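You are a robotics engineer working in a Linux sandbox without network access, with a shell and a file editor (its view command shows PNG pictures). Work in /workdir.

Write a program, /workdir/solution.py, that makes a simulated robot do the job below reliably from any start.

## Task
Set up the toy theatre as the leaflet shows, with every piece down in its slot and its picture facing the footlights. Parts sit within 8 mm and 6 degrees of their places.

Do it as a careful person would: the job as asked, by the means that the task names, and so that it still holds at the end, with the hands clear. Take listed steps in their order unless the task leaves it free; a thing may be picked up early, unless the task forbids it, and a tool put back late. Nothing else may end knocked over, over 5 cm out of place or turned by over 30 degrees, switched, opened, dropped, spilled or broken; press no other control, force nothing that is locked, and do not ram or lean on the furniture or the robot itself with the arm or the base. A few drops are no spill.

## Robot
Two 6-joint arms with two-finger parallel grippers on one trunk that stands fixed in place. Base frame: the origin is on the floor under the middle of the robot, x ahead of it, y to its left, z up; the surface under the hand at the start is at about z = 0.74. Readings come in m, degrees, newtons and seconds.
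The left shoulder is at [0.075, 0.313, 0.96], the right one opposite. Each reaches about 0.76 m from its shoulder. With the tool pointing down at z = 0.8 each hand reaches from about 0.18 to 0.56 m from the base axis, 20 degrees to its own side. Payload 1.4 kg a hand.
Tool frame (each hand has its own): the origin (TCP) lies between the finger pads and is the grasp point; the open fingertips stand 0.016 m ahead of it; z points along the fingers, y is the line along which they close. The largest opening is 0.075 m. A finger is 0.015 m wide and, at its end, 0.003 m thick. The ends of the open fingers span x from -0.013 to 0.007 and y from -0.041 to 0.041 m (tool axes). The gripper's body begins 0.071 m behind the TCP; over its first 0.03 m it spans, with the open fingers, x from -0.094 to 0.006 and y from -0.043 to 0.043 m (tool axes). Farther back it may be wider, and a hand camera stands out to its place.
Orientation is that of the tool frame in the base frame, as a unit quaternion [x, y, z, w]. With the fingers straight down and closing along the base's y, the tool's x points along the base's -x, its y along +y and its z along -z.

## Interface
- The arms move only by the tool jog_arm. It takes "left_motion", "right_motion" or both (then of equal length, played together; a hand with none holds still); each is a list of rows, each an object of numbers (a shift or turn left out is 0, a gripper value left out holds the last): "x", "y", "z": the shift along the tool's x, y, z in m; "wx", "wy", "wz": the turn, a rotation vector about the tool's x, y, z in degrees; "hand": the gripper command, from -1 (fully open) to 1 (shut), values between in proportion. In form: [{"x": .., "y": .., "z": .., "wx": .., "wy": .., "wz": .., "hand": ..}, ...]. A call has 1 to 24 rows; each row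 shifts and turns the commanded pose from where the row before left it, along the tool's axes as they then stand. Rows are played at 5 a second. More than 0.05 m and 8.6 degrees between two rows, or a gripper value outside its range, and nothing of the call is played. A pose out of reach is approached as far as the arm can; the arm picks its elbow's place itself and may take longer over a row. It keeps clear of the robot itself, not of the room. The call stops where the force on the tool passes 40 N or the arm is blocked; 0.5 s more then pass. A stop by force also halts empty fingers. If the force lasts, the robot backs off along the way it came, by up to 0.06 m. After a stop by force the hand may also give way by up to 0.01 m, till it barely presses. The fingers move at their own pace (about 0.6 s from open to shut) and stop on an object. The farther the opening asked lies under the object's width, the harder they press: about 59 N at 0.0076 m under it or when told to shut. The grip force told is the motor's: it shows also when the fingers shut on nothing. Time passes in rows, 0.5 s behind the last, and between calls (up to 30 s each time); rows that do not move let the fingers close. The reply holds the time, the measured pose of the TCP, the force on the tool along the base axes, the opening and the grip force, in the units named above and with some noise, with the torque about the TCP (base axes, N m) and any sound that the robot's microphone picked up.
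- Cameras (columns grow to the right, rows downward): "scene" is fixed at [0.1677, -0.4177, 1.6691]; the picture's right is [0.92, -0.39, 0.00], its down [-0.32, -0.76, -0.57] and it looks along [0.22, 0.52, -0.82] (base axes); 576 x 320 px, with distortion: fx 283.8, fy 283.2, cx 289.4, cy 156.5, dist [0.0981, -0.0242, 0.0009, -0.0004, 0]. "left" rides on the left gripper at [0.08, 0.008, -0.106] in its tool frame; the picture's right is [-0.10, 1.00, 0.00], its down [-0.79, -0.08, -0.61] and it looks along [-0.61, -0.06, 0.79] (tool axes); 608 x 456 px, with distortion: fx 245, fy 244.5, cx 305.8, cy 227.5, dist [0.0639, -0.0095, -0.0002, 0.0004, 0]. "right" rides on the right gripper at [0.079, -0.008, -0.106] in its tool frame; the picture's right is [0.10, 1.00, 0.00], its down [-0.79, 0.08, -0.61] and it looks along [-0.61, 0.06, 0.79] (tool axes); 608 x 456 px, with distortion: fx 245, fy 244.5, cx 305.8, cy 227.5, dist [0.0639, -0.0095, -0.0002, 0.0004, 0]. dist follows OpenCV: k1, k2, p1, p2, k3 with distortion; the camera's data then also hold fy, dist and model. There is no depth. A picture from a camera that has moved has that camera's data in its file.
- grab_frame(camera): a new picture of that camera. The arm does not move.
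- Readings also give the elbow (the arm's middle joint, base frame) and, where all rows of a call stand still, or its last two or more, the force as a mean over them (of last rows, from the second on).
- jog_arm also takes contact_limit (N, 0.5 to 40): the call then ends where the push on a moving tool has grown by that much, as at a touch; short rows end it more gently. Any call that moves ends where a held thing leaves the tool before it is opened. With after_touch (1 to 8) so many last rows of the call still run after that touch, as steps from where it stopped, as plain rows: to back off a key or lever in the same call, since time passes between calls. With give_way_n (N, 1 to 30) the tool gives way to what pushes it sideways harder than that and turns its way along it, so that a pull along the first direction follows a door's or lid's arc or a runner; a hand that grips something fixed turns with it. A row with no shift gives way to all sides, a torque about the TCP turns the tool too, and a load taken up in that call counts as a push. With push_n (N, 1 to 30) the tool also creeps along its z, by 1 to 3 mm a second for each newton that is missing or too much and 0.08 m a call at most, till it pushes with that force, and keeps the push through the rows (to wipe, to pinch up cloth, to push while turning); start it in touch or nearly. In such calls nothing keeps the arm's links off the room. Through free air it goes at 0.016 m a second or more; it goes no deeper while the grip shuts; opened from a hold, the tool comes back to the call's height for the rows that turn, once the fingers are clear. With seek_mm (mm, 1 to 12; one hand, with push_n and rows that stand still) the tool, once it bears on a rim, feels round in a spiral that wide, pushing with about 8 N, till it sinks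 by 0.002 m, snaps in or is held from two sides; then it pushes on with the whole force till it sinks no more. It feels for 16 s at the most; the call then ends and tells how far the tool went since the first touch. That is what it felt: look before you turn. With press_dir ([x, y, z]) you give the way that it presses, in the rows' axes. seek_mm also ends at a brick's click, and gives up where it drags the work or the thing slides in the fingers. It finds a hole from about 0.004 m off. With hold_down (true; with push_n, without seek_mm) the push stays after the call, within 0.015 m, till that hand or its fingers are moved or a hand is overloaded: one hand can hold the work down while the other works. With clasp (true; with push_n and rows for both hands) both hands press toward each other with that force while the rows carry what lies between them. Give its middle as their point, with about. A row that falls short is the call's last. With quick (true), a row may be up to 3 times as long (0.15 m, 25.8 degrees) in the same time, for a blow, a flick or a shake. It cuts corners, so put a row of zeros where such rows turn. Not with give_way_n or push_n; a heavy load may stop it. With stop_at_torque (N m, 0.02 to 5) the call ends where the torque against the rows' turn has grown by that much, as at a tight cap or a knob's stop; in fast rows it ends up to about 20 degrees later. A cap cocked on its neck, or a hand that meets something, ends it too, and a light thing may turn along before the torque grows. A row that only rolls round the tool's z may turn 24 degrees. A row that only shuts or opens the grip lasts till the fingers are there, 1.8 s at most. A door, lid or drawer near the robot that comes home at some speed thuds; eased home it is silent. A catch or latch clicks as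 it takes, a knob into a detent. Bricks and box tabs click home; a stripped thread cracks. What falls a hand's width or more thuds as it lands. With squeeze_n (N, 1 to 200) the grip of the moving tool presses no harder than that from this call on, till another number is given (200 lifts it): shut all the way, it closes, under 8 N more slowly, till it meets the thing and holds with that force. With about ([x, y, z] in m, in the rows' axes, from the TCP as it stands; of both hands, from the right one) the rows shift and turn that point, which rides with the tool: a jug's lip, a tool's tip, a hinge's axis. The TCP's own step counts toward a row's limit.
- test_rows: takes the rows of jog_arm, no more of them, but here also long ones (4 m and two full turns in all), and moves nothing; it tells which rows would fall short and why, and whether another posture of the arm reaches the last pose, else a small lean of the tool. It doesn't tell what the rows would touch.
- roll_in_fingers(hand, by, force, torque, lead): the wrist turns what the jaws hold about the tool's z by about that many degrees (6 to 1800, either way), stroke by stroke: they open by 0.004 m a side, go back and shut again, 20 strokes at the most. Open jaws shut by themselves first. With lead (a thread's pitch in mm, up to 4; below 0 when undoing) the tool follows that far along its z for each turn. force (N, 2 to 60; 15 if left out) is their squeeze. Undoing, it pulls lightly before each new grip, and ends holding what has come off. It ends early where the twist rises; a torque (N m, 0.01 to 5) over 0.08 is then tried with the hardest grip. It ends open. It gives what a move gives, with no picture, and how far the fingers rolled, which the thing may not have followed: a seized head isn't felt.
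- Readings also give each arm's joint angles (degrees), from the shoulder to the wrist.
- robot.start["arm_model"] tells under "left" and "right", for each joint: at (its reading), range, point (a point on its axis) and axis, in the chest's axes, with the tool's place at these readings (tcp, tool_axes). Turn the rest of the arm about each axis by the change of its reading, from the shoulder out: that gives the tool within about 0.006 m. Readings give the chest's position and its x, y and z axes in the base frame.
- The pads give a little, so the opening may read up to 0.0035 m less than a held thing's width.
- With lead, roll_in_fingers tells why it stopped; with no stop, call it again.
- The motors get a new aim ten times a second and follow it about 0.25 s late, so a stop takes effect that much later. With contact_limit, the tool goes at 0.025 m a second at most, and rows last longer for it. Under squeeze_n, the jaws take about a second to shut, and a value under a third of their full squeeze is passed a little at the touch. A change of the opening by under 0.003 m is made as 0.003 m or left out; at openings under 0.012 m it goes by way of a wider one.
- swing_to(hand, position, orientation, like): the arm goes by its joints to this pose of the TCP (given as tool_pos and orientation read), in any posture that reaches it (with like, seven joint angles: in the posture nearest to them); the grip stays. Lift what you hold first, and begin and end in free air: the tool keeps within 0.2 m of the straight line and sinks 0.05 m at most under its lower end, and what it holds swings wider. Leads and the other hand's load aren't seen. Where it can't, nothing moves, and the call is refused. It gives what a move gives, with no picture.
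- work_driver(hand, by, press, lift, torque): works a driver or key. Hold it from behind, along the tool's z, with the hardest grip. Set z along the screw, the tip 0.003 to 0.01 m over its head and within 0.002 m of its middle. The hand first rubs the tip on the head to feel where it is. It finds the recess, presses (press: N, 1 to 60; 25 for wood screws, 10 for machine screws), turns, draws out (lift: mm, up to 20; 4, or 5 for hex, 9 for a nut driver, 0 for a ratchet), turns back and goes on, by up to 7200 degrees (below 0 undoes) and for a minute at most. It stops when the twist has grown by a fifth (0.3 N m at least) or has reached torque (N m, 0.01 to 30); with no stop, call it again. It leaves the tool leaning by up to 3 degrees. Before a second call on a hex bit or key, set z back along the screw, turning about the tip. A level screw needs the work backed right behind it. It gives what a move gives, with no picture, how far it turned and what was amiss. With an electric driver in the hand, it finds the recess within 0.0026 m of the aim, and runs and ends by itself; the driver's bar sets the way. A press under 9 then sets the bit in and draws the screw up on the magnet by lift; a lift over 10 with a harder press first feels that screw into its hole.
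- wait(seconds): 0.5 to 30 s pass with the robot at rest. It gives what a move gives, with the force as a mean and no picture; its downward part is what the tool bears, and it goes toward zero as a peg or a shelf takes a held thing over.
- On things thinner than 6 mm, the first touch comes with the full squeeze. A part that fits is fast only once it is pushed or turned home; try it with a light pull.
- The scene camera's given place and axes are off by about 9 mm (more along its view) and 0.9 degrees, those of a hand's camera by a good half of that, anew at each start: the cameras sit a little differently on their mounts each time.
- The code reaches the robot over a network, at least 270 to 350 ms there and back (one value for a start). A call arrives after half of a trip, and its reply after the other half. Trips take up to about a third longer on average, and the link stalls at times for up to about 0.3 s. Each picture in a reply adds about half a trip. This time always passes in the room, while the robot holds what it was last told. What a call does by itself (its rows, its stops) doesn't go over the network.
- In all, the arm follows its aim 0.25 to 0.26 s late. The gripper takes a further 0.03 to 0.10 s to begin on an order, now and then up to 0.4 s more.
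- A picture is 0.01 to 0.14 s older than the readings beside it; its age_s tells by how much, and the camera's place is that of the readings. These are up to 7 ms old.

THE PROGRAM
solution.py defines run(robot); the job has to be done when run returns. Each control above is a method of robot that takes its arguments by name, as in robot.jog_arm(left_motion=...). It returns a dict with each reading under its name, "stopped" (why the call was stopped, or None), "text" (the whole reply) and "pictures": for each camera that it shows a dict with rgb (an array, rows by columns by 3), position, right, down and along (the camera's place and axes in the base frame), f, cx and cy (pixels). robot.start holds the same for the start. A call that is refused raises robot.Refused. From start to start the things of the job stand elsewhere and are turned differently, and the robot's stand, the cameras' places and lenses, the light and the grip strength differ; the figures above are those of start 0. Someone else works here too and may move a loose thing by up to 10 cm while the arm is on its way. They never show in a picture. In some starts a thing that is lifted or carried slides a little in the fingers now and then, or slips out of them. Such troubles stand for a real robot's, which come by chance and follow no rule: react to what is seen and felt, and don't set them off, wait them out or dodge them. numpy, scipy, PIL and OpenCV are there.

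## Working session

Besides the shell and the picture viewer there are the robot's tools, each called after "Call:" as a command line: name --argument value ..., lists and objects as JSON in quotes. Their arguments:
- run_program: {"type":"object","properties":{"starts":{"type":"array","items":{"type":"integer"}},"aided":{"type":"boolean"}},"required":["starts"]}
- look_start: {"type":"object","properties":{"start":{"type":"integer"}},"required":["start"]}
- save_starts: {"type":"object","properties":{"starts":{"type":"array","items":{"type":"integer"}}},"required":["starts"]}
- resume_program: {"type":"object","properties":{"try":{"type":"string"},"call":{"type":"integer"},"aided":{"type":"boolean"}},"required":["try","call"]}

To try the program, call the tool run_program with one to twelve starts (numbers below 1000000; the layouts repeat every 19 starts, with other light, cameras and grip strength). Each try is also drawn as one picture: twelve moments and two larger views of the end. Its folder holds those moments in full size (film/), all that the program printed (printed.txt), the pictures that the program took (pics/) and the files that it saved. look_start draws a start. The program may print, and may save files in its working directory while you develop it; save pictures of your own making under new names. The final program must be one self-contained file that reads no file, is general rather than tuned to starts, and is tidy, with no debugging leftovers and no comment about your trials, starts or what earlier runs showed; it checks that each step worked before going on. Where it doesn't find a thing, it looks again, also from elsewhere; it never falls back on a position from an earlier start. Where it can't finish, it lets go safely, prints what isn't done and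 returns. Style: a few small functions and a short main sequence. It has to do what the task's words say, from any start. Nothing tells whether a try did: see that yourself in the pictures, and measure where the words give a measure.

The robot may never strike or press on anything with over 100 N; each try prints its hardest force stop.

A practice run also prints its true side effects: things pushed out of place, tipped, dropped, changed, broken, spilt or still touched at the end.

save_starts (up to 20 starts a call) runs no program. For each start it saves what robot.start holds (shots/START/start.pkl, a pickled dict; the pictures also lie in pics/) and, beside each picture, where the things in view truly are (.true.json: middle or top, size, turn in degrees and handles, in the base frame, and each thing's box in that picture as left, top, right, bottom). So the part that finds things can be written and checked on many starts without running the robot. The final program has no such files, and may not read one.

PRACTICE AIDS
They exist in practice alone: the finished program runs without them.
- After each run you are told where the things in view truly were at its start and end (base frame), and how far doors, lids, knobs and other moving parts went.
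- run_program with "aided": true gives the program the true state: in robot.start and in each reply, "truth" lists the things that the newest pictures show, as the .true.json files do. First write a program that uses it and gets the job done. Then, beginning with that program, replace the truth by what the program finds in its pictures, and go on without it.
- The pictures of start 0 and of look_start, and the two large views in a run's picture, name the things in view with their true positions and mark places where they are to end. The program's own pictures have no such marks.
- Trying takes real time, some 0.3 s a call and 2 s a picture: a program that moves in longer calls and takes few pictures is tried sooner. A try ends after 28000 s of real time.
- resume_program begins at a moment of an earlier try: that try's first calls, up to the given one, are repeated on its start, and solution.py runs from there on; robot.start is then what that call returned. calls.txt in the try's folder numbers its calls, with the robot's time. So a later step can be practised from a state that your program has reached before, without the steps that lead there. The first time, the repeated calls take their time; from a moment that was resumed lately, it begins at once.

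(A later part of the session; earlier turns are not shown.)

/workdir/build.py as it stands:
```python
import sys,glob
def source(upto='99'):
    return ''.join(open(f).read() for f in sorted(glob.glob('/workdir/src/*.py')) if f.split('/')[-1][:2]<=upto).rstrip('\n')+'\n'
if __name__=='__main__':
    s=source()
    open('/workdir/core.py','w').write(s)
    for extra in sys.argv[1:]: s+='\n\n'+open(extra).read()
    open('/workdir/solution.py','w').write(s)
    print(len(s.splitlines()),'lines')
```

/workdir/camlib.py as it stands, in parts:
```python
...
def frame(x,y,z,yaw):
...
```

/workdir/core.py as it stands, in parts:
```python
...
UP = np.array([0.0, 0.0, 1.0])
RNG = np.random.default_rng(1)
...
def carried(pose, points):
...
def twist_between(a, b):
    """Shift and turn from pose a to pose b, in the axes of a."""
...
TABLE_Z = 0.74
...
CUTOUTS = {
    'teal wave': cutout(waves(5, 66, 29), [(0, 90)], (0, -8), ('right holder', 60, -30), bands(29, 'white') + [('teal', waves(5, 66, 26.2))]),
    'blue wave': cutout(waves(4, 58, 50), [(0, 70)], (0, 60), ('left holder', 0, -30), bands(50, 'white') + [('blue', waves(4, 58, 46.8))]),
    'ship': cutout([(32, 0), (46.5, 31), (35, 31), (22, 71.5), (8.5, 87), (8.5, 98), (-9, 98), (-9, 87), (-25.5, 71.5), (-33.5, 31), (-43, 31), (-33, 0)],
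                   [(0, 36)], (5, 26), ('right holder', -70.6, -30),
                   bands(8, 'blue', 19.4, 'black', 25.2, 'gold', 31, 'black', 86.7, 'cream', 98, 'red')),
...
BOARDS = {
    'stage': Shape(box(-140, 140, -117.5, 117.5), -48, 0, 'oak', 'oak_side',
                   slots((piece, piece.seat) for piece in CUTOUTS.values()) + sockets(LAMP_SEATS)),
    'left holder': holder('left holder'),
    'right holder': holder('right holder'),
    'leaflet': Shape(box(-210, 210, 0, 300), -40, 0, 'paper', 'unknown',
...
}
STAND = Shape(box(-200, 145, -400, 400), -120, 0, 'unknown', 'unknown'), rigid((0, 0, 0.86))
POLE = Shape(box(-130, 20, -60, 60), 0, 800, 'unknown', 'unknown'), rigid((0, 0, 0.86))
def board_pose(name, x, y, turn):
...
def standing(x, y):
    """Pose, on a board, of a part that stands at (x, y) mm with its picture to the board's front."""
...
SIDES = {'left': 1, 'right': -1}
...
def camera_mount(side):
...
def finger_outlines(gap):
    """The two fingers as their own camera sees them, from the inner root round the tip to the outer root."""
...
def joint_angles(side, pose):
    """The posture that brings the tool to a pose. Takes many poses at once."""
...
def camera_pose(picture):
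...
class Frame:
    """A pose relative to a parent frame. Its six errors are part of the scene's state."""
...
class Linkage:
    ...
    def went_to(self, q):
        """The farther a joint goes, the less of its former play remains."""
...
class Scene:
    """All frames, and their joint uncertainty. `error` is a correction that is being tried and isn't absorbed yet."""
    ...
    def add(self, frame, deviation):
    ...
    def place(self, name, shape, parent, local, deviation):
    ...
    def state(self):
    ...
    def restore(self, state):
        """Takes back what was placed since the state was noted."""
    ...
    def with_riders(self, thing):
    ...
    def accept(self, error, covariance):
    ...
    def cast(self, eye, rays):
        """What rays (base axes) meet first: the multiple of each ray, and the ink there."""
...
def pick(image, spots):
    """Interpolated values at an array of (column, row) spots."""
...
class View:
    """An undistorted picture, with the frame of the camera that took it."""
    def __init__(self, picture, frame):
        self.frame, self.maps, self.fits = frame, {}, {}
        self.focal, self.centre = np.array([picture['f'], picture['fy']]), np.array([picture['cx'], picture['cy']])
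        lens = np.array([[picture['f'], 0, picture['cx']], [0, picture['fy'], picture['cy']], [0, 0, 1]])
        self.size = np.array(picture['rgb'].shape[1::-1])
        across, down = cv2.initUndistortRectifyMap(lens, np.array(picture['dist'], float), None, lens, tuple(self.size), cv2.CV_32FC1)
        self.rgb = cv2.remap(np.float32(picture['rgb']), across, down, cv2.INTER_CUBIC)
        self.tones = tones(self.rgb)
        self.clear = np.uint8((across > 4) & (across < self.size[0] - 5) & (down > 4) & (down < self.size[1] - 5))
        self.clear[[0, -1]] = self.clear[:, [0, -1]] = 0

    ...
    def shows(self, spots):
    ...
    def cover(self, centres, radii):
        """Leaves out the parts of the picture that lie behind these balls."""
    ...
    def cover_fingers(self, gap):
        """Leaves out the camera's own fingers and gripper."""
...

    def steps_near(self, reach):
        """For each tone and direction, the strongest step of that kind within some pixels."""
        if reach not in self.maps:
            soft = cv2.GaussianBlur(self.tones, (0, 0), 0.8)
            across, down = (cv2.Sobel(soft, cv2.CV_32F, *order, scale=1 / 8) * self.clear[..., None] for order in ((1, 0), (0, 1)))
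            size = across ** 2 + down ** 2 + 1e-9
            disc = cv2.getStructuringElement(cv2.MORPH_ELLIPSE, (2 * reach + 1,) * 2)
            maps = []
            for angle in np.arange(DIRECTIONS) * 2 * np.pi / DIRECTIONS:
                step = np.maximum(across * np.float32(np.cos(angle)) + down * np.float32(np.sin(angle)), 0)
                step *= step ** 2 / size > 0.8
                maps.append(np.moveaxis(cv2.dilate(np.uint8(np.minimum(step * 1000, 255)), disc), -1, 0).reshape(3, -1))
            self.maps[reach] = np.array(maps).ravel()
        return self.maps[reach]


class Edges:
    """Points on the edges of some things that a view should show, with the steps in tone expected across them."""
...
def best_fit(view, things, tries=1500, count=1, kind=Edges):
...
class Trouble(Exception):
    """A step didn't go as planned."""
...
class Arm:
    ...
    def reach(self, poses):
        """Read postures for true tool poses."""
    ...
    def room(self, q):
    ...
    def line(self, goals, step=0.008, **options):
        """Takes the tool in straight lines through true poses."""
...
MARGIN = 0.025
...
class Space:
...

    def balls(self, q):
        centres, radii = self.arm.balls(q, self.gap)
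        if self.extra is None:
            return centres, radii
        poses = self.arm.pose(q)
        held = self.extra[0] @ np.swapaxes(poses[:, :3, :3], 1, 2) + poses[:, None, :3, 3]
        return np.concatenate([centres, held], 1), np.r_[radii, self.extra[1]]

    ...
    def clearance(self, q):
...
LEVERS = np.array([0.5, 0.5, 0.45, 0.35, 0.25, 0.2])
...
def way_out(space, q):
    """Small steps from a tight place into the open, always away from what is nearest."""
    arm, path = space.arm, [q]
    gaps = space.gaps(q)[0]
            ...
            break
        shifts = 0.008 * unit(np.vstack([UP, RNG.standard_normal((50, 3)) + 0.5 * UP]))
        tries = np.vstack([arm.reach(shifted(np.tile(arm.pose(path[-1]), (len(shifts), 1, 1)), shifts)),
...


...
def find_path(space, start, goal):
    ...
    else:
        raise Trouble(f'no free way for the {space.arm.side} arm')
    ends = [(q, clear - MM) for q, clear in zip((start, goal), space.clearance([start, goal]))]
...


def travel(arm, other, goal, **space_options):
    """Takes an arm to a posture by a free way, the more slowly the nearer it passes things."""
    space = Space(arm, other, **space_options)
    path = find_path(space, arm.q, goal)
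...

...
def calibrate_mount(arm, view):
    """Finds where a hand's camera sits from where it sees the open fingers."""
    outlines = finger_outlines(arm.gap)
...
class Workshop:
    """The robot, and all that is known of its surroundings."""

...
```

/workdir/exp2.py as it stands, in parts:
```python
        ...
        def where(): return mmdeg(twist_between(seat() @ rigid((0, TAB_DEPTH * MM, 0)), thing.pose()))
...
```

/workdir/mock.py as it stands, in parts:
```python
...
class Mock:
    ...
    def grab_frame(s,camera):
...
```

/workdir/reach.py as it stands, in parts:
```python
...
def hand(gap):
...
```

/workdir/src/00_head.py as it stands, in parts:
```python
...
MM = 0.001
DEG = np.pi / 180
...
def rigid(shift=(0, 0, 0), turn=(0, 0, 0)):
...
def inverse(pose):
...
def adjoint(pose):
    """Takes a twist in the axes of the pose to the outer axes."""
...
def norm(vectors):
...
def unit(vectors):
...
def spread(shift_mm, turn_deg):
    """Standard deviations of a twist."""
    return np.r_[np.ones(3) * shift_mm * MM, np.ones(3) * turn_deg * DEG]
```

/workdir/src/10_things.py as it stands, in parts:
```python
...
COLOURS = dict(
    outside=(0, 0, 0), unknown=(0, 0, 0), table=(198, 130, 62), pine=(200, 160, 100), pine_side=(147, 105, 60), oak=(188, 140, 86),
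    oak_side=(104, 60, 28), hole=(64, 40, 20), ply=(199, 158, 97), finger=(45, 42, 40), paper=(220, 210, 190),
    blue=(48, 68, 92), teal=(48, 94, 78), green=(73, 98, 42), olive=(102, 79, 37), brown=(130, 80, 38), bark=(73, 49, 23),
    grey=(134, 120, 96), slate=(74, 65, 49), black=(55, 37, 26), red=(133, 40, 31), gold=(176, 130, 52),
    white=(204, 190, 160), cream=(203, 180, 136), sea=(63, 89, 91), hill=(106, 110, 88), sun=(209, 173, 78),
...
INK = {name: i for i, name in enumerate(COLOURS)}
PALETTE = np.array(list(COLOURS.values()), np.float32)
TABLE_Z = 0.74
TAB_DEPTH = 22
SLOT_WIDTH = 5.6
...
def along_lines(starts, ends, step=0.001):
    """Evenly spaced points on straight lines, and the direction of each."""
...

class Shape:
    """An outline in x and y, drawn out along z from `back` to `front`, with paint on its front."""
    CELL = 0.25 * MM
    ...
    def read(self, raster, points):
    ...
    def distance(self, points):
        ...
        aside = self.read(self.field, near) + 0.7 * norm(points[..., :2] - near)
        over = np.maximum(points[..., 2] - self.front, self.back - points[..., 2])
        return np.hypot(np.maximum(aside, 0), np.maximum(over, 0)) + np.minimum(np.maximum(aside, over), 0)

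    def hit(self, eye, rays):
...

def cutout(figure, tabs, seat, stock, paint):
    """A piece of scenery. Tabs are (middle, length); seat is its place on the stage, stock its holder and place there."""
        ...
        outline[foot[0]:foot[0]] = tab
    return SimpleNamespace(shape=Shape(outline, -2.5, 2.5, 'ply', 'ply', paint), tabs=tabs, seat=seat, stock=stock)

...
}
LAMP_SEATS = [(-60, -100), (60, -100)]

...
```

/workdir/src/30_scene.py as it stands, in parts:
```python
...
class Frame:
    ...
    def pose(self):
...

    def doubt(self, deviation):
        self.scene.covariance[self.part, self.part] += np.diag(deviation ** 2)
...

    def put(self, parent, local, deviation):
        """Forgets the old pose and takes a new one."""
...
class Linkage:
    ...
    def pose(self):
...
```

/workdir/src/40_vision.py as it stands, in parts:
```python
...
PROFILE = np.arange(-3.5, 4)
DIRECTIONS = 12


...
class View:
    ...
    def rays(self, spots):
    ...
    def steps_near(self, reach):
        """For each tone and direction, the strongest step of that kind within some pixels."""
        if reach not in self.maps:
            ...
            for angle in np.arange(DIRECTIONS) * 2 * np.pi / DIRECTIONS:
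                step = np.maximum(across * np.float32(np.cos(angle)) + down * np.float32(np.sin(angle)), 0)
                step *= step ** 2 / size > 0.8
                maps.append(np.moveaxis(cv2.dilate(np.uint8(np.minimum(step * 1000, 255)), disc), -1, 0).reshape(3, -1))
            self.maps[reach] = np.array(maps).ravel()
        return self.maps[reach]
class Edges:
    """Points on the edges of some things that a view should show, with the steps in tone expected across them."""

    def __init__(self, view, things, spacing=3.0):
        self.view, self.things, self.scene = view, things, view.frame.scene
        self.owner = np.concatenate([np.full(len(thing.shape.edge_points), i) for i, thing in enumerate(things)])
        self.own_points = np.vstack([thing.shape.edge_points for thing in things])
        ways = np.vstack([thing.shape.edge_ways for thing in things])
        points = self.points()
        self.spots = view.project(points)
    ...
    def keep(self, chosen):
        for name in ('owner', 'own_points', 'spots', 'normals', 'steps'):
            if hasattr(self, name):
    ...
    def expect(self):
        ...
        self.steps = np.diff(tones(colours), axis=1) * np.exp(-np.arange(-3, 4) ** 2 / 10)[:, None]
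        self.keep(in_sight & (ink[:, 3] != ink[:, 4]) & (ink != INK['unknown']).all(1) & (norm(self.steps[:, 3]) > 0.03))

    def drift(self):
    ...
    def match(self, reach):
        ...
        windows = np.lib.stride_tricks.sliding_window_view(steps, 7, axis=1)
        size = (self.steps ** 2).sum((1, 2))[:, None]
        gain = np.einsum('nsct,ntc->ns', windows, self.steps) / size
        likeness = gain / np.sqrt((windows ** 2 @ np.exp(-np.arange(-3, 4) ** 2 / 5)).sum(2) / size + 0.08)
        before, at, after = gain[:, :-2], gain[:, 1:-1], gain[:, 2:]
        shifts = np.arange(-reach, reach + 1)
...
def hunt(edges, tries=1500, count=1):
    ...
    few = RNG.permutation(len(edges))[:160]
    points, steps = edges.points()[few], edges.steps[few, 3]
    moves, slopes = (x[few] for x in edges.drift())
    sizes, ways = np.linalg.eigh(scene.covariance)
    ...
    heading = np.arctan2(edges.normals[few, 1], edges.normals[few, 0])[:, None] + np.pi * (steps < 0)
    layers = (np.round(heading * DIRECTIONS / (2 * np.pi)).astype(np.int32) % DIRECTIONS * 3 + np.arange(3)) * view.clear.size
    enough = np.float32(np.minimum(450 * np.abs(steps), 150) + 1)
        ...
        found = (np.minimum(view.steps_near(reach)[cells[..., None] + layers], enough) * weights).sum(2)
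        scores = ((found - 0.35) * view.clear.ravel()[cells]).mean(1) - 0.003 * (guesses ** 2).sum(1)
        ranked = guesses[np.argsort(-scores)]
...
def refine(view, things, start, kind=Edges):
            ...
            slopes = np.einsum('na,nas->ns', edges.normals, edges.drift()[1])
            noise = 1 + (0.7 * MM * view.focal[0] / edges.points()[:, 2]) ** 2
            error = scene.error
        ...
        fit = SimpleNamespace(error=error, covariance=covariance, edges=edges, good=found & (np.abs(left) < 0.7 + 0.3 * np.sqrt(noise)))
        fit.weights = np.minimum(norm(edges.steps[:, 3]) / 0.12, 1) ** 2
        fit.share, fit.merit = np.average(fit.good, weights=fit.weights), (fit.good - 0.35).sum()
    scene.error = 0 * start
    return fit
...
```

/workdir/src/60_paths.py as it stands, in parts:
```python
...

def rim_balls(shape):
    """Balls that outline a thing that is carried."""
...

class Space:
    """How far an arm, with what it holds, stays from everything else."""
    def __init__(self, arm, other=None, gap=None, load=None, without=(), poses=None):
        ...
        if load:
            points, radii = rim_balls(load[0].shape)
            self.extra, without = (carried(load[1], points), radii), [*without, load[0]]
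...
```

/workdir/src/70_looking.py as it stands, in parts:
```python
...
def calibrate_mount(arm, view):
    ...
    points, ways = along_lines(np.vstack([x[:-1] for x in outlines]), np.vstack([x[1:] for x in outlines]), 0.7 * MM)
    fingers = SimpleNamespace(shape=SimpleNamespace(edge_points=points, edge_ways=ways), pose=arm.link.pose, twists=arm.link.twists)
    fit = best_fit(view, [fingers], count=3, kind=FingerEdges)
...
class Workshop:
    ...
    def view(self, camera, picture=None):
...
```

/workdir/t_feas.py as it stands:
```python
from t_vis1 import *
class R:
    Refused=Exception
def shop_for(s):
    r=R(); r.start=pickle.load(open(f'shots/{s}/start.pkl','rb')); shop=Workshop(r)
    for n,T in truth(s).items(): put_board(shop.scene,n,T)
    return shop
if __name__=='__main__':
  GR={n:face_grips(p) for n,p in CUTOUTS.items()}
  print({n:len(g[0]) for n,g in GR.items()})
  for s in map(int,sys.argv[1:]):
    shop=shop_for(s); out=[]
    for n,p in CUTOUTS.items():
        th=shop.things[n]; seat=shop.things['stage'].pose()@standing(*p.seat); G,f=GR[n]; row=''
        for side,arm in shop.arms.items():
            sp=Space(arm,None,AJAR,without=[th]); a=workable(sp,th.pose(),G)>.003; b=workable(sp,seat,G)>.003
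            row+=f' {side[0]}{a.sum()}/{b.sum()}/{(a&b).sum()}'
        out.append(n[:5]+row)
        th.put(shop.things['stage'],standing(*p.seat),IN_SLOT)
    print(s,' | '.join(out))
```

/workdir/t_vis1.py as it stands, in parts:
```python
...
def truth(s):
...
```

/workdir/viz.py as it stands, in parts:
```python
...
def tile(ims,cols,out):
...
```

View /workdir/tmp/a.png

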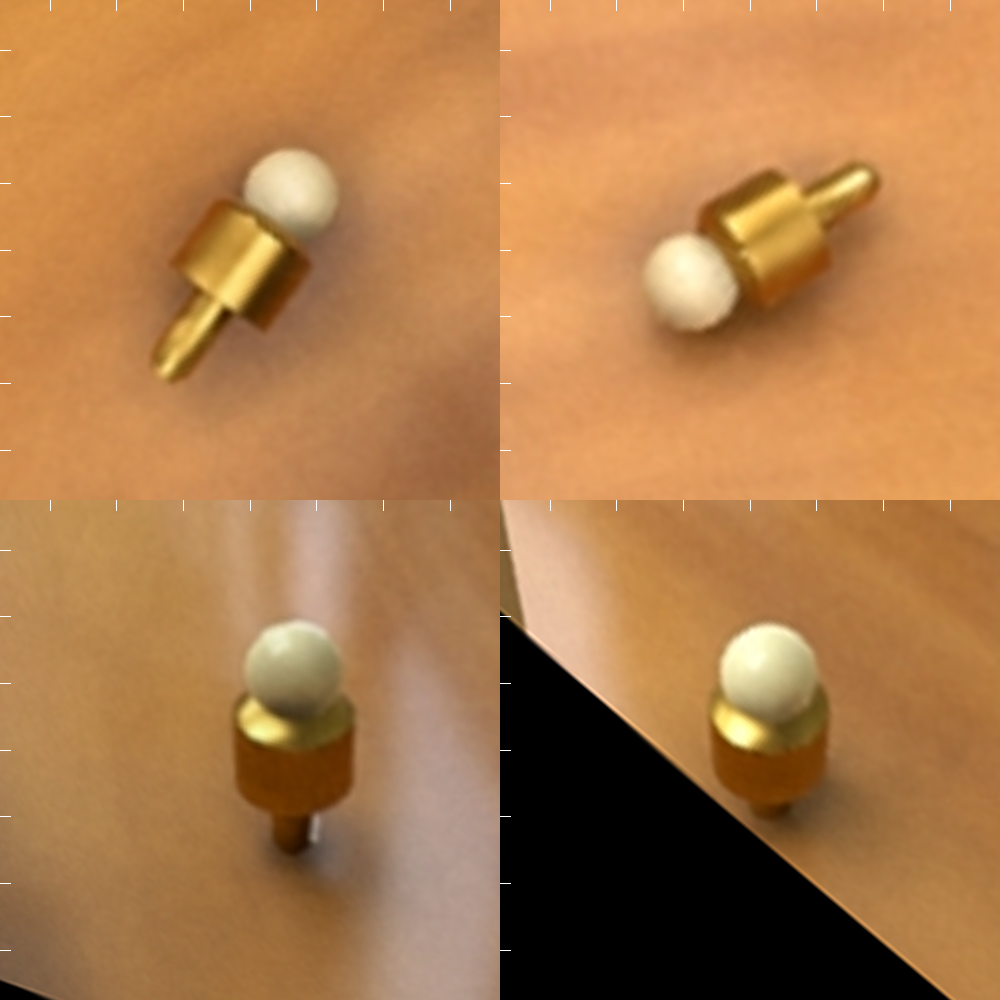

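```bash
cd /workdir
cat t_glob.py; python3 - <<'E'
s=open('src/10_things.py').read()
s=s.replace("""hole=(64, 40, 20), ply=(199, 158, 97), finger=(45, 42, 40), paper=(220, 210, 190),
""","""hole=(64, 40, 20), ply=(190, 148, 90), ply_rim=(199, 158, 97), finger=(45, 42, 40),
    brass=(140, 88, 18), brass_top=(170, 135, 45), bulb=(195, 180, 135), paper=(220, 210, 190),
""")
s=s.replace("""PALETTE = np.array(list(COLOURS.values()), np.float32)
""","""PALETTE = np.array(list(COLOURS.values()), np.float32)
UNPAINTED = [INK[name] for name in ('table', 'pine', 'pine_side', 'oak', 'ply', 'ply_rim', 'brass', 'brass_top')]
""")
s=s.replace("""class Shape:
""","""def outside_both(a, b):
    \"\"\"Distance from a corner, given the distances from its two square sides.\"\"\"
    return np.hypot(np.maximum(a, 0), np.maximum(b, 0)) + np.minimum(np.maximum(a, b), 0)


class Shape:
""")
s=s.replace("""        over = np.maximum(points[..., 2] - self.front, self.back - points[..., 2])
        return np.hypot(np.maximum(aside, 0), np.maximum(over, 0)) + np.minimum(np.maximum(aside, over), 0)
""","""        return outside_both(aside, np.maximum(points[..., 2] - self.front, self.back - points[..., 2]))

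    def edges(self, eye):
        return self.edge_points, self.edge_ways

    def balls(self):
        ring = np.c_[self.outline, np.full(len(self.outline), (self.back + self.front) / 2)]
        points = along_lines(ring, np.roll(ring, 1, 0))[0][::9]
        return points, np.full(len(points), (self.front - self.back) / 2)
""")
s=s.replace('''def cutout(figure''','''class Lamp:
    """A footlight: a bulb on a barrel on a peg, all round the y axis."""
    PEG, PEG_RADIUS, BARREL, RADIUS, BULB, BULB_RADIUS = np.array([14, 3, 12.3, 9, 19, 7]) * MM
    low, high = np.array([-RADIUS, -PEG, -RADIUS]), np.array([RADIUS, BULB + BULB_RADIUS, RADIUS])

    def distances(self, points):
        out, y = np.hypot(points[..., 0], points[..., 2]), points[..., 1]
        return np.array([outside_both(out - self.PEG_RADIUS, np.maximum(y, -self.PEG - y)),
                         outside_both(out - self.RADIUS, np.maximum(y - self.BARREL, -y)), np.hypot(out, y - self.BULB) - self.BULB_RADIUS])

    def distance(self, points):
        return self.distances(points).min(0)

    def balls(self):
        return np.outer([-11, -5, 6, 19], [0, MM, 0]), np.array([3, 3, 10, 7]) * MM

    def edges(self, eye):
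        x, y, z = np.eye(3)
        side, angles = unit(np.cross(y, eye)), np.arange(25)[:, None] * np.pi / 12
        lines = [self.RADIUS * (np.cos(angles) * x + np.sin(angles) * z) + height * y for height in (0, self.BARREL)]
        lines += [self.BULB_RADIUS * (np.cos(angles) * side + np.sin(angles) * unit(np.cross(side, eye - self.BULB * y))) + self.BULB * y]
        lines += [sign * radius * side + np.outer([0, length], y) for sign in (-1, 1)
                  for radius, length in ((self.RADIUS, self.BARREL), (self.PEG_RADIUS, 2 * MM - self.PEG))]
        return along_lines(np.vstack([line[:-1] for line in lines]), np.vstack([line[1:] for line in lines]))

    def hit(self, eye, rays):
        depth, ink = np.full(len(rays), np.inf), np.zeros(len(rays), int)
        near = np.flatnonzero((norm(np.cross(unit(rays), eye)) < 0.028) & (rays @ eye < 0))
        if len(near):
            ways, way = unit(rays[near]), np.full(len(near), norm(eye) - 0.028)
            for _ in range(24):
                points = eye + way[:, None] * ways
                distances = self.distances(points)
                way += distances.min(0)
            depth[near] = np.where(distances.min(0) < 0.1 * MM, way / norm(rays[near]), np.inf)
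            ink[near] = np.select([distances.argmin(0) == 2, points[:, 1] > self.BARREL - 0.01 * MM], [INK['bulb'], INK['brass_top']], INK['brass'])
        return depth, ink


def cutout(figure''')
s=s.replace("SimpleNamespace(shape=Shape(outline, -2.5, 2.5, 'ply', 'ply', paint), tabs=tabs, seat=seat, stock=stock)","SimpleNamespace(shape=Shape(outline, -2.5, 2.5, 'ply', 'ply_rim', paint), tabs=tabs, seat=seat, stock=stock)")
s=s.replace("LAMP_SEATS = [(-60, -100), (60, -100)]","LAMP, LAMPS, LAMP_SEATS = Lamp(), ('first footlight', 'second footlight'), [(-60, -100), (60, -100)]")
open('src/10_things.py','w').write(s)

s=open('src/60_paths.py').read()
a=s.index('def rim_balls'); b=s.index('class Space')
s=s[:a]+s[b:]
s=s.replace("rim_balls(load[0].shape)","load[0].shape.balls()")
open('src/60_paths.py','w').write(s)

s=open('src/30_scene.py').read()
a=s.index('    def doubt(self, deviation):'); b=s.index('    def put(self')
s=s[:a]+'''    def doubt(self, deviation, axes=None):
        """Adds doubt along and about the frame's own axes, or those of another pose."""
        root = (np.eye(6) if axes is None else adjoint(inverse(self.pose()) @ axes)) * deviation
        self.scene.covariance[self.part, self.part] += root @ root.T

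    def may_have_slid(self, shift_mm, turn_deg):
        """Adds doubt about where the frame is on the table, and how it is turned."""
        self.doubt(spread([shift_mm, shift_mm, 0], [0, 0, turn_deg]), rigid(self.pose()[:3, 3]))

'''+s[b:]
open('src/30_scene.py','w').write(s)

s=open('src/40_vision.py').read()
s=s.replace('''        """For each tone and direction, the strongest step of that kind within some pixels."""''','''        """For each direction and tone, and for steps in any tone, the strongest step of that kind within some pixels."""''')
s=s.replace('''                step = np.maximum(across * np.float32(np.cos(angle)) + down * np.float32(np.sin(angle)), 0)
                step *= step ** 2 / size > 0.8
                maps.append(np.moveaxis(cv2.dilate(np.uint8(np.minimum(step * 1000, 255)), disc), -1, 0).reshape(3, -1))
''','''                step = across * np.float32(np.cos(angle)) + down * np.float32(np.sin(angle))
                step *= step ** 2 / size > 0.8
                kinds = np.uint8(np.clip(np.dstack([step, cv2.transform(np.abs(step), np.ones((1, 3)))]) * 1000, 0, 255))
                maps.append(np.moveaxis(cv2.dilate(kinds, disc), -1, 0).reshape(4, -1))
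''')
s=s.replace('''    """Points on the edges of some things that a view should show, with the steps in tone expected across them."""
''','''    """Points on the edges of some things that a view should show, with the steps in tone expected across them.

    Between bare wood and metal the light decides the step. Such edges are `plain`: any sharp step will do for them.
    """
''')
s=s.replace('''        self.owner = np.concatenate([np.full(len(thing.shape.edge_points), i) for i, thing in enumerate(things)])
        self.own_points = np.vstack([thing.shape.edge_points for thing in things])
        ways = np.vstack([thing.shape.edge_ways for thing in things])
''','''        lines = [thing.shape.edges((inverse(thing.pose()) @ view.frame.pose())[:3, 3]) for thing in things]
        self.owner = np.concatenate([np.full(len(points), i) for i, (points, _) in enumerate(lines)])
        self.own_points, ways = (np.vstack(x) for x in zip(*lines))
''')
s=s.replace("('owner', 'own_points', 'spots', 'normals', 'steps')","('owner', 'own_points', 'spots', 'normals', 'steps', 'plain', 'weights')")
s=s.replace('''        self.keep(in_sight & (ink[:, 3] != ink[:, 4]) & (ink != INK['unknown']).all(1) & (norm(self.steps[:, 3]) > 0.03))
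''','''        self.plain = np.isin(ink, UNPAINTED).all(1) | (ink == INK['unknown']).any(1)
        self.weights = np.where(self.plain, 0.5, np.clip(norm(self.steps[:, 3]) / 0.12, 0, 1) ** 2)
        self.keep(in_sight & (ink[:, 3] != ink[:, 4]) & (self.weights > 0.06))
''')
s=s.replace('''        size = (self.steps ** 2).sum((1, 2))[:, None]
        gain = np.einsum('nsct,ntc->ns', windows, self.steps) / size
        likeness = gain / np.sqrt((windows ** 2 @ np.exp(-np.arange(-3, 4) ** 2 / 5)).sum(2) / size + 0.08)
''','''        size = (self.steps ** 2).sum((1, 2))[:, None] + 1e-12
        gain = np.einsum('nsct,ntc->ns', windows, self.steps) / size
        likeness = gain / np.sqrt((windows ** 2 @ np.exp(-np.arange(-3, 4) ** 2 / 5)).sum(2) / size + 0.08)
        sharp = norm(windows[self.plain] @ SHARP_STEP)
        gain[self.plain], likeness[self.plain] = sharp, sharp / (sharp + 0.012)
''')
s=s.replace("DIRECTIONS = 12\n","SHARP_STEP = np.array([-0.5, -0.2, 0.45, 0.7, 0.45, -0.2, -0.5])\nDIRECTIONS = 12\n")
s=s.replace('''    points, steps = edges.points()[few], edges.steps[few, 3]
''','''    points, steps = edges.points()[few], np.c_[edges.steps[few, 3] * ~edges.plain[few, None], 0.09 * edges.plain[few]]
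''')
s=s.replace("% DIRECTIONS * 3 + np.arange(3))","% DIRECTIONS * 4 + np.arange(4))")
s=s.replace("scores = ((found - 0.35) * view.clear.ravel()[cells]).mean(1) - 0.003","scores = ((found - 0.35) * view.clear.ravel()[cells]) @ edges.weights[few] / edges.weights[few].sum() - 0.003")
s=s.replace("noise = 1 + (0.7 * MM","noise = 1 + edges.plain + (0.7 * MM")
s=s.replace('''        fit.weights = np.minimum(norm(edges.steps[:, 3]) / 0.12, 1) ** 2
        fit.share, fit.merit = np.average(fit.good, weights=fit.weights), (fit.good - 0.35).sum()
''','''        fit.share, fit.merit = np.average(fit.good, weights=edges.weights), (fit.good - 0.35) @ edges.weights
''')
open('src/40_vision.py','w').write(s)
s=open('src/70_looking.py').read()
s=s.replace("shape=SimpleNamespace(edge_points=points, edge_ways=ways)","shape=SimpleNamespace(edges=lambda eye: (points, ways))")
open('src/70_looking.py','w').write(s)
s=open('src/00_head.py').read()
s=s.replace("np.r_[np.ones(3) * shift_mm * MM, np.ones(3) * turn_deg * DEG]","np.r_[np.ones(3) * MM * shift_mm, np.ones(3) * DEG * turn_deg]")
open('src/00_head.py','w').write(s)
E
python3 build.py
```

```text
from dev_an import *
def go(s):
    r=pickle.load(open(f'shots/{s}/start.pkl','rb')); tr=truth(s); line=''
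    for c in ('left','right','scene'):
        sc=Scene(); rob=SimpleNamespace(start=r); arms={k:Arm(rob,sc,k) for k in SIDES}; p=r['pictures'][c]; t=time.time()
        if c=='scene':
            v=View(p,Frame(sc,None,camera_pose(p),spread(np.array([5,5,10]),.6)))
            for a in arms.values(): v.cover(*a.balls())
        else:
            v=View(p,arms[c].camera); ok=calibrate_mount(arms[c],v); assert ok; v.cover_fingers(.075); v.cover(*arms['left' if c=='right' else 'right'].balls())
        line+=f'\n{s:2d} {c[0]} '
        for n in ([c+' holder'] if c!='scene' else ['left holder','right holder'])+['stage','leaflet']:
            x,y,yaws=LIKELY[n]
            f,found=search_board(v,n,[board_pose(n,x,y,a*DEG) for a in yaws],70)
            e=''
            if found:
                T=sc.things[n].pose()
                e=twist_between(tr[n],T)/spread(1,1) if n in tr else np.r_[T[:2,3]*1000,0,0,0,np.arctan2(T[1,0],T[0,0])/DEG]
                e=f'{"BAD" if n in tr and (norm(e[:2])>25 or abs(e[5])>7) else ""}({e[0]:.0f},{e[1]:.0f},{e[5]:.0f})'
            line+=f'{n[:6]} {f.share if f else 0:.2f}/{f.merit if f else 0:.0f}{e} | '
        line+=f'{time.time()-t:.0f}s'
    return line
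if __name__=='__main__':
    from multiprocessing import Pool
    cv2.setNumThreads(1)
    with Pool(2) as P: print(''.join(P.map(go,list(map(int,sys.argv[1:])) or range(19))))
1214 lines
```

```bash
cd /workdir && grep -c "plain" src/40_vision.py && cat > src/70_looking.py <<'E'


# ---------------------------------------------------------------- looking

IN_SLOT = spread([0.5, 0.3, 0.3], [0.8, 0.3, 0.4])
LEVEL = spread(0.3, 0.05)
LIKELY = {'stage': (0.43, 0.05, np.arange(0, 360, 20)), 'left holder': (0.42, 0.39, np.arange(-130, -49, 20)),
          'right holder': (0.42, -0.3, np.arange(-130, -49, 20)), 'leaflet': (0.66, 0.03, [-105, -90, -75])}
BULB_HEIGHT = TABLE_Z + LAMP.PEG + LAMP.BULB


def calibrate_mount(arm, view):
    """Finds where a hand's camera sits from where it sees the open fingers."""
    outlines = finger_outlines(arm.gap)
    lines = along_lines(np.vstack([x[:-1] for x in outlines]), np.vstack([x[1:] for x in outlines]), 0.7 * MM)
    fingers = SimpleNamespace(shape=SimpleNamespace(edges=lambda eye: lines), pose=arm.link.pose, twists=arm.link.twists)
    fit = best_fit(view, [fingers], count=3, kind=FingerEdges)
    if fit and fit.share > 0.5:
        arm.scene.accept(fit.error, fit.covariance)
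    return bool(fit and fit.share > 0.5)


def put_loose(scene, name, pose):
    """Puts a thing at a pose of its own. A holder that is new comes with its pieces."""
    new = name not in scene.things
    thing = scene.place(name, SHAPES[name], None, pose, LEVEL)
    for piece_name, piece in CUTOUTS.items():
        if new and piece.stock[0] == name:
            scene.place(piece_name, piece.shape, thing, standing(*piece.stock[1:]), IN_SLOT)
    return thing


def search(view, name, poses, shift_mm, turn_deg, least, tries=5000):
    """Searches a view for a loose thing around each of some poses. Keeps the result only if it is convincing."""
    scene = view.frame.scene
    before, best = scene.state(), None
    for pose in poses:
        thing = put_loose(scene, name, pose)
        thing.may_have_slid(shift_mm, turn_deg)
        fit = best_fit(view, scene.with_riders(thing), tries, count=2)
        if fit and (best is None or fit.merit > best[0].merit):
            best = fit, pose
    found = best is not None and best[0].share > 0.68 and best[0].merit > least
    if found:
        put_loose(scene, name, best[1])
        view.accept(best[0])
    else:
        scene.restore(before)
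    return found


def search_board(view, name):
    """Searches for a board around where it was last seen, or where such boards stand."""
    board = view.frame.scene.things.get(name)
    if board:
        (x, y, _), right = board.pose()[:3, 3], board.pose()[:3, 0]
        turns = np.arctan2(right[1], right[0]) / DEG + np.arange(-30, 31, 15)
    else:
        x, y, turns = LIKELY[name]
    return search(view, name, [board_pose(name, x, y, turn * DEG) for turn in turns], 65, 7, 22 if name == 'leaflet' else 36)


def on_level(eye, rays, z):
    return eye + rays * ((z - eye[2]) / np.minimum(rays[:, 2], -1e-6))[:, None]


def bulbs(view):
    """Small pale blobs that no known thing explains, the plainest first: their contrast and their place at a bulb's height."""
    scene, eye, found = view.frame.scene, view.frame.pose()[:3, 3], []
    pale = view.tones @ np.float32([0.25, -1, -0.35])
    ring = np.exp(np.arange(12) * np.pi / 6 * 1j).view(float).reshape(-1, 2)
    for radius in (2.2, 3.2, 4.7, 7, 10):
        core = cv2.GaussianBlur(pale, (0, 0), 0.4 * radius)
        blob = core - cv2.GaussianBlur(pale, (0, 0), 1.5 * radius)
        spots = np.argwhere((blob > 0.06) & (blob == cv2.dilate(blob, np.ones((5, 5)))) & (view.clear > 0))[:, ::-1].astype(float)
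        if len(spots):
            around = spots[:, None] + 2.1 * radius * ring
            contrast = pick(core, spots)[:, 0] - np.percentile(pick(core, around), 75, axis=1)
            places = on_level(eye, view.rays(spots), BULB_HEIGHT)
            size = view.focal[0] * LAMP.BULB_RADIUS / carried(inverse(view.frame.pose()), places)[:, 2].clip(0.01) / radius
            inks = scene.cast(eye, view.rays(np.concatenate([spots[:, None], around], 1)))[1].reshape(len(spots), -1)
            bare = (inks[:, 0] == INK['table']) & (np.mean(inks == INK['table'], 1) > 0.6) & view.shows(around).all(1)
            good = bare & (contrast > 0.13) & (size > 0.7) & (size < 1.55) & (np.abs(places[:, 1]) < 0.66)
            found += zip(contrast[good], places[good])
    return sorted(found, key=lambda pair: -pair[0])


def search_lamp(view, name, bulb):
    """Fits a footlight, standing or lying, to a bulb that a view shows."""
    eye = view.frame.pose()[:3, 3]
    lying = on_level(eye, (bulb - eye)[None], TABLE_Z + LAMP.RADIUS)[0]
    poses = [rigid(bulb, (np.pi / 2, 0, 0))] + [rigid(lying, (0, 0, turn * DEG)) for turn in range(0, 360, 20)]
    return search(view, name, [pose @ rigid((0, -LAMP.BULB, 0)) for pose in poses], 1.5, 8, 6, 300)


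def viewpoint(space, points, facings, distance):
    """A free posture from which a hand's camera sees the points well, from one of the ways they face; and the share it sees."""
    def worth(cameras):
        offsets = points - cameras[:, None, :3, 3]
        local = offsets @ cameras[:, :3, :3]
        flat = local[..., :2] / np.maximum(local[..., 2:], 0.001)
        inside = np.clip(8 * np.minimum(0.95 - np.abs(flat[..., 0]), 0.33 - np.abs(flat[..., 1] + 0.5)), 0, 1)
        square = (np.clip(-unit(offsets) @ unit(facings).T, 0, 0.75) / 0.75 * norm(facings)).max(-1)
        return inside * square * np.minimum(distance / norm(offsets), 1), offsets

    arm, facings, count = space.arm, np.atleast_2d(facings), 30000
    back = unit(facings[RNG.integers(len(facings), size=count)] + 0.7 * RNG.standard_normal((count, 3)) + 0.4 * UP)
    aims = points.mean(0) + (points[RNG.integers(len(points), size=count)] - points.mean(0)) * RNG.uniform(size=(count, 1))
    right = unit(np.cross(back, RNG.standard_normal((count, 3))))
    cameras = np.tile(np.eye(4), (count, 1, 1))
    cameras[:, :3] = np.stack([right, np.cross(right, back), -back, aims + back * distance * RNG.uniform(0.9, 2, (count, 1))], -1)
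    postures = np.vstack([arm.q, arm.reach(cameras @ rigid(turn=(-27 * DEG, 0, 0)) @ inverse(arm.camera.local))])
    postures = postures[arm.room(postures) > 6 * DEG][:2500]
    worths, offsets = worth(arm.pose(postures) @ arm.camera.local)
    effort = 1 - 0.12 * norm((postures - arm.q) * LEVERS)
    ranked = np.argsort(-worths.mean(1) * effort)[:900]
    free = (space.clearance(postures[ranked]) > 1.2 * MARGIN) & (space.balls(postures[ranked])[0][..., 2].min(1) > TABLE_Z + 0.07)
    best = 0, arm.q, np.zeros(len(points))
    for i in ranked[free][:50]:
        eye, rays = points[0] - offsets[i, 0], offsets[i]
        seen = worths[i] * (arm.scene.cast(eye, rays)[0] > 0.93) * ~behind_balls(eye, rays, *space.others)
        best = max(best, (seen.mean() * effort[i], postures[i], seen), key=lambda option: option[0])
    return best[1:]


def behind_balls(eye, rays, centres, radii):
    along = np.clip(rays @ (centres - eye).T / (rays * rays).sum(1)[:, None], 0, 1)
    return (norm(eye + along[..., None] * rays[:, None] - centres) < radii + 0.003).any(1)


class Workshop:
    """The robot, and all that is known of its surroundings."""

    def __init__(self, robot):
        self.robot, self.scene = robot, Scene()
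        self.things, self.lost, self.bulbs = self.scene.things, set(BOARDS), []
        self.arms = {side: Arm(robot, self.scene, side) for side in SIDES}
        self.mast = Frame(self.scene, None, np.eye(4), np.zeros(6))
        self.overhead = Frame(self.scene, self.mast, np.eye(4), spread([5, 5, 10], 0.6))

    def other(self, arm):
        return next(other for other in self.arms.values() if other is not arm)

    def holding(self, thing):
        return next((arm for arm in self.arms.values() if arm.load is thing), None)

    def view(self, camera, picture=None):
        picture = picture or self.robot.grab_frame(camera=camera)['pictures'][camera]
        arm = self.arms.get(camera)
        if arm:
            arm.link.went_to(joint_angles(camera, camera_pose(picture) @ inverse(camera_mount(camera))))
            view = View(picture, arm.camera)
            arm.calibrated = arm.calibrated or (arm.load is None and calibrate_mount(arm, view))
            view.cover_fingers(arm.gap)
        else:
            self.mast.local = camera_pose(picture)
            view = View(picture, self.overhead)
        for other in self.arms.values():
            if other is not arm:
                view.cover(*other.balls())
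        return view

    def look(self, camera, picture=None):
        """Takes a picture and learns from it. The view that is returned tells how well each thing matched."""
        view = self.view(camera, picture)
        free = [thing for thing in self.things.values() if thing.parent is None]
        weights = [Edges(view, self.scene.with_riders(thing)).weights.sum() for thing in free]
        for weight, thing in sorted(zip(weights, free), key=lambda pair: (pair[1].name == 'leaflet', -pair[0])):
            if thing.name == 'leaflet':
                thing.doubt(spread(2, 0.4))
            if weight > 10 and thing.name not in self.lost and not self.match(view, thing) and thing.name in BOARDS:
                if weight > 70 and view.shares.get(thing, 1) < 0.45:
                    self.lost.add(thing.name)
        self.lost -= {name for name in BOARDS if name in self.lost and search_board(view, name)}
        if camera in self.arms and self.other(self.arms[camera]).load:
            self.match_load(view, self.other(self.arms[camera]))
        if any(name not in self.things for name in LAMPS):
            self.bulbs += bulbs(view)
        return view

    def match(self, view, thing, count=1):
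        fit = best_fit(view, self.scene.with_riders(thing), count=count)
        if fit and fit.share > 0.6:
            view.accept(fit)
        elif fit:
            view.shares[thing] = fit.share
        return bool(fit and fit.share > 0.6)

    def match_load(self, view, arm):
        """Measures how a thing sits in a hand. It may have slid and turned between the fingers."""
        if Edges(view, [arm.load]).weights.sum() > (8 if arm.load.shape is LAMP else 25):
            for shift_mm, turn_deg in ((1, 1.2), (4, 6), (8, 18)):
                before = self.scene.state()
                arm.load.doubt(spread([shift_mm, 0.1, shift_mm], [0.15, turn_deg, 0.15]), arm.pose())
                if self.match(view, arm.load, count=3):
                    return
                self.scene.restore(before)

    def go(self, arm, q):
        """Takes an arm to a posture. The other one, if it is in the way, makes room first."""
        other = self.other(arm)
        if not other.load and cdist_balls(Space(arm).balls(q[None]), other.balls()) < 1.2 * MARGIN:
            self.rest(other, q)
        try:
            travel(arm, other, q)
        except NoWay:
            if other.load:
                raise
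            self.rest(other, q)
            travel(arm, other, q)

    def rest(self, arm, others_goal=None):
        """Parks an arm high up on its own side."""
        other = self.other(arm)
        space = Space(arm, other, also=others_goal)
        options = np.array([[SIDES[arm.side] * swing, lift, 100, 70, 0, 0] for lift in (-12, -25) for swing in (25, 45, 5, -20)]) * DEG
        travel(arm, other, options[np.argmax(np.minimum(space.clearance(options), 1.5 * MARGIN))])

    def watch(self, arm, points, facings=UP, distance=0.2, others_goal=None):
        """Takes a hand to where its camera sees some points, and looks."""
        q, _ = viewpoint(Space(arm, self.other(arm), also=others_goal), points, facings, distance)
        if np.abs(q - arm.q).max() > DEG:
            travel(arm, self.other(arm), q)
        return self.look(arm.side)
E
python3 - <<'E'
s=open('src/10_things.py').read()
s=s.replace("STAND = Shape(","SHAPES = {**BOARDS, **{name: piece.shape for name, piece in CUTOUTS.items()}, **dict.fromkeys(LAMPS, LAMP)}\nSTAND = Shape(")
open('src/10_things.py','w').write(s)

s=open('src/40_vision.py').read()
s=s.replace("self.frame, self.maps, self.fits = frame, {}, {}","self.frame, self.maps, self.shares = frame, {}, {}")
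s=s.replace('''    def steps_near(self, reach):''','''    def accept(self, fit):
        """Learns from a fit, and notes how well each thing in it matched. The first thing stands for them all."""
        self.frame.scene.accept(fit.error, fit.covariance)
        for i, thing in enumerate(fit.edges.things):
            weights = fit.edges.weights * (fit.edges.owner == i)
            if weights.sum() > 8:
                self.shares[thing] = np.average(fit.good, weights=weights)
        self.shares[fit.edges.things[0]] = fit.share

    def steps_near(self, reach):''')
open('src/40_vision.py','w').write(s)

s=open('src/60_paths.py').read()
a=s.index('class Space'); b=s.index('    def balls(self, q):')
s=s[:a]+'''class NoWay(Trouble):
    """No free way was found."""


def gap_between(balls, other_balls):
    return (cdist(balls[0].reshape(-1, 3), other_balls[0]) - balls[1][:, None] - other_balls[1]).min()


class Space:
    """How far an arm, with what it holds, stays from everything else."""

    def __init__(self, arm, other=None, gap=None, without=None, also=None):
        """`also` is a second posture of the other arm to keep clear of. A thing that is left out isn't carried either."""
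        self.arm, self.gap, self.extra, self.others = arm, arm.gap if gap is None else gap, None, None
        if arm.load and arm.load is not without:
            points, radii = arm.load.shape.balls()
            self.extra = carried(arm.load.local, points), radii
        self.solids = [(thing.shape, thing.pose()) for thing in arm.scene.things.values() if thing not in (without, arm.load)] + [STAND, POLE]
        if other:
            centres, radii = Space(other).balls(np.array([other.q] if also is None else [other.q, also]))
            self.others = centres.reshape(-1, 3), np.tile(radii, len(centres))

'''+s[b:]
s=s.replace("raise Trouble(f'no free way","raise NoWay(f'no free way")
s=s.replace('''def travel(arm, other, goal, **space_options):''','''def travel(arm, other, goal):''').replace("space = Space(arm, other, **space_options)","space = Space(arm, other)")
s=s.replace("unit(np.vstack([UP, RNG.standard_normal((50, 3)) + 0.5 * UP]))","unit(np.vstack([UP, -arm.pose(path[-1])[:3, 2], RNG.standard_normal((50, 3)) + 0.5 * UP]))")
open('src/60_paths.py','w').write(s)
s=open('src/70_looking.py').read().replace('cdist_balls','gap_between'); open('src/70_looking.py','w').write(s)
open('t_glob.py','w').write('''from t_vis1 import *
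import core
log=[]
_bf=core.best_fit
def go(s):
    r=pickle.load(open(f'shots/{s}/start.pkl','rb')); tr=truth(s); line=f'\\n{s:2d} '
    lamps={tuple(x['centre']) for c in ('left','right','scene') for x in json.load(open(f'shots/{s}/pics/000_{c}.true.json'))['things'] if 'foot' in x['name']}
    shop=Workshop(SimpleNamespace(start=r)); t=time.time()
    for c in ('scene','left','right'):
        v=shop.look(c,r['pictures'][c]); line+=c[0]+':'+' '.join(f'{k.name[:5]} {x:.2f}' for k,x in v.shares.items() if k.name in BOARDS)+' | '
    for n in BOARDS:
        if n in shop.lost: line+=f'LOST {n} '
        elif n in tr:
            e=twist_between(tr[n],shop.things[n].pose())/spread(1,1); line+=f'{"BAD" if (norm(e[:2])>25 or abs(e[5])>4) else ""}({e[0]:.0f},{e[1]:.0f},{e[5]:.0f})'
    line+=f' {time.time()-t:.0f}s\\n     bulbs '
    for c,p in sorted(shop.bulbs,key=lambda x:-x[0]):
        d=[norm(p[:2]-l[:2]) for l in sorted(lamps)]
        line+=f'{c:.2f}:'+(f'L{np.argmin(d)} ' if min(d)<.035 else f'({p[0]:.2f},{p[1]:.2f}) ')
    return line
if __name__=='__main__':
    from multiprocessing import Pool
    cv2.setNumThreads(1)
    with Pool(2) as P: print(''.join(P.map(go,list(map(int,sys.argv[1:])) or range(19))))
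''')
E
python3 build.py && OPENBLAS_NUM_THREADS=1 python3 t_glob.py
```

```text
9
1361 linesmultiprocessing.pool.RemoteTraceback: 
"""
Traceback (most recent call last):
  File "/workdir/t_glob.py", line 10, in go
    v=shop.look(c,r['pictures'][c]); line+=c[0]+':'+' '.join(f'{k.name[:5]} {x:.2f}' for k,x in v.shares.items() if k.name in BOARDS)+' | '
  File "/workdir/core.py", line 1266, in look
    weights = [Edges(view, self.scene.with_riders(thing)).weights.sum() for thing in free]
               ^^^^^^^^^^^^^^^^^^^^^^^^^^^^^^^^^^^^^^^^^^^^^^^^^^
AttributeError: 'Edges' object has no attribute 'weights'
"""

The above exception was the direct cause of the following exception:

Traceback (most recent call last):
  File "/workdir/t_glob.py", line 23, in <module>
    with Pool(2) as P: print(''.join(P.map(go,list(map(int,sys.argv[1:])) or range(19))))
                                     ~~~~~^^^^^^^^^^^^^^^^^^^^^^^^^^^^^^^^^^^^^^^^^^^^^
AttributeError: 'Edges' object has no attribute 'weights'
```

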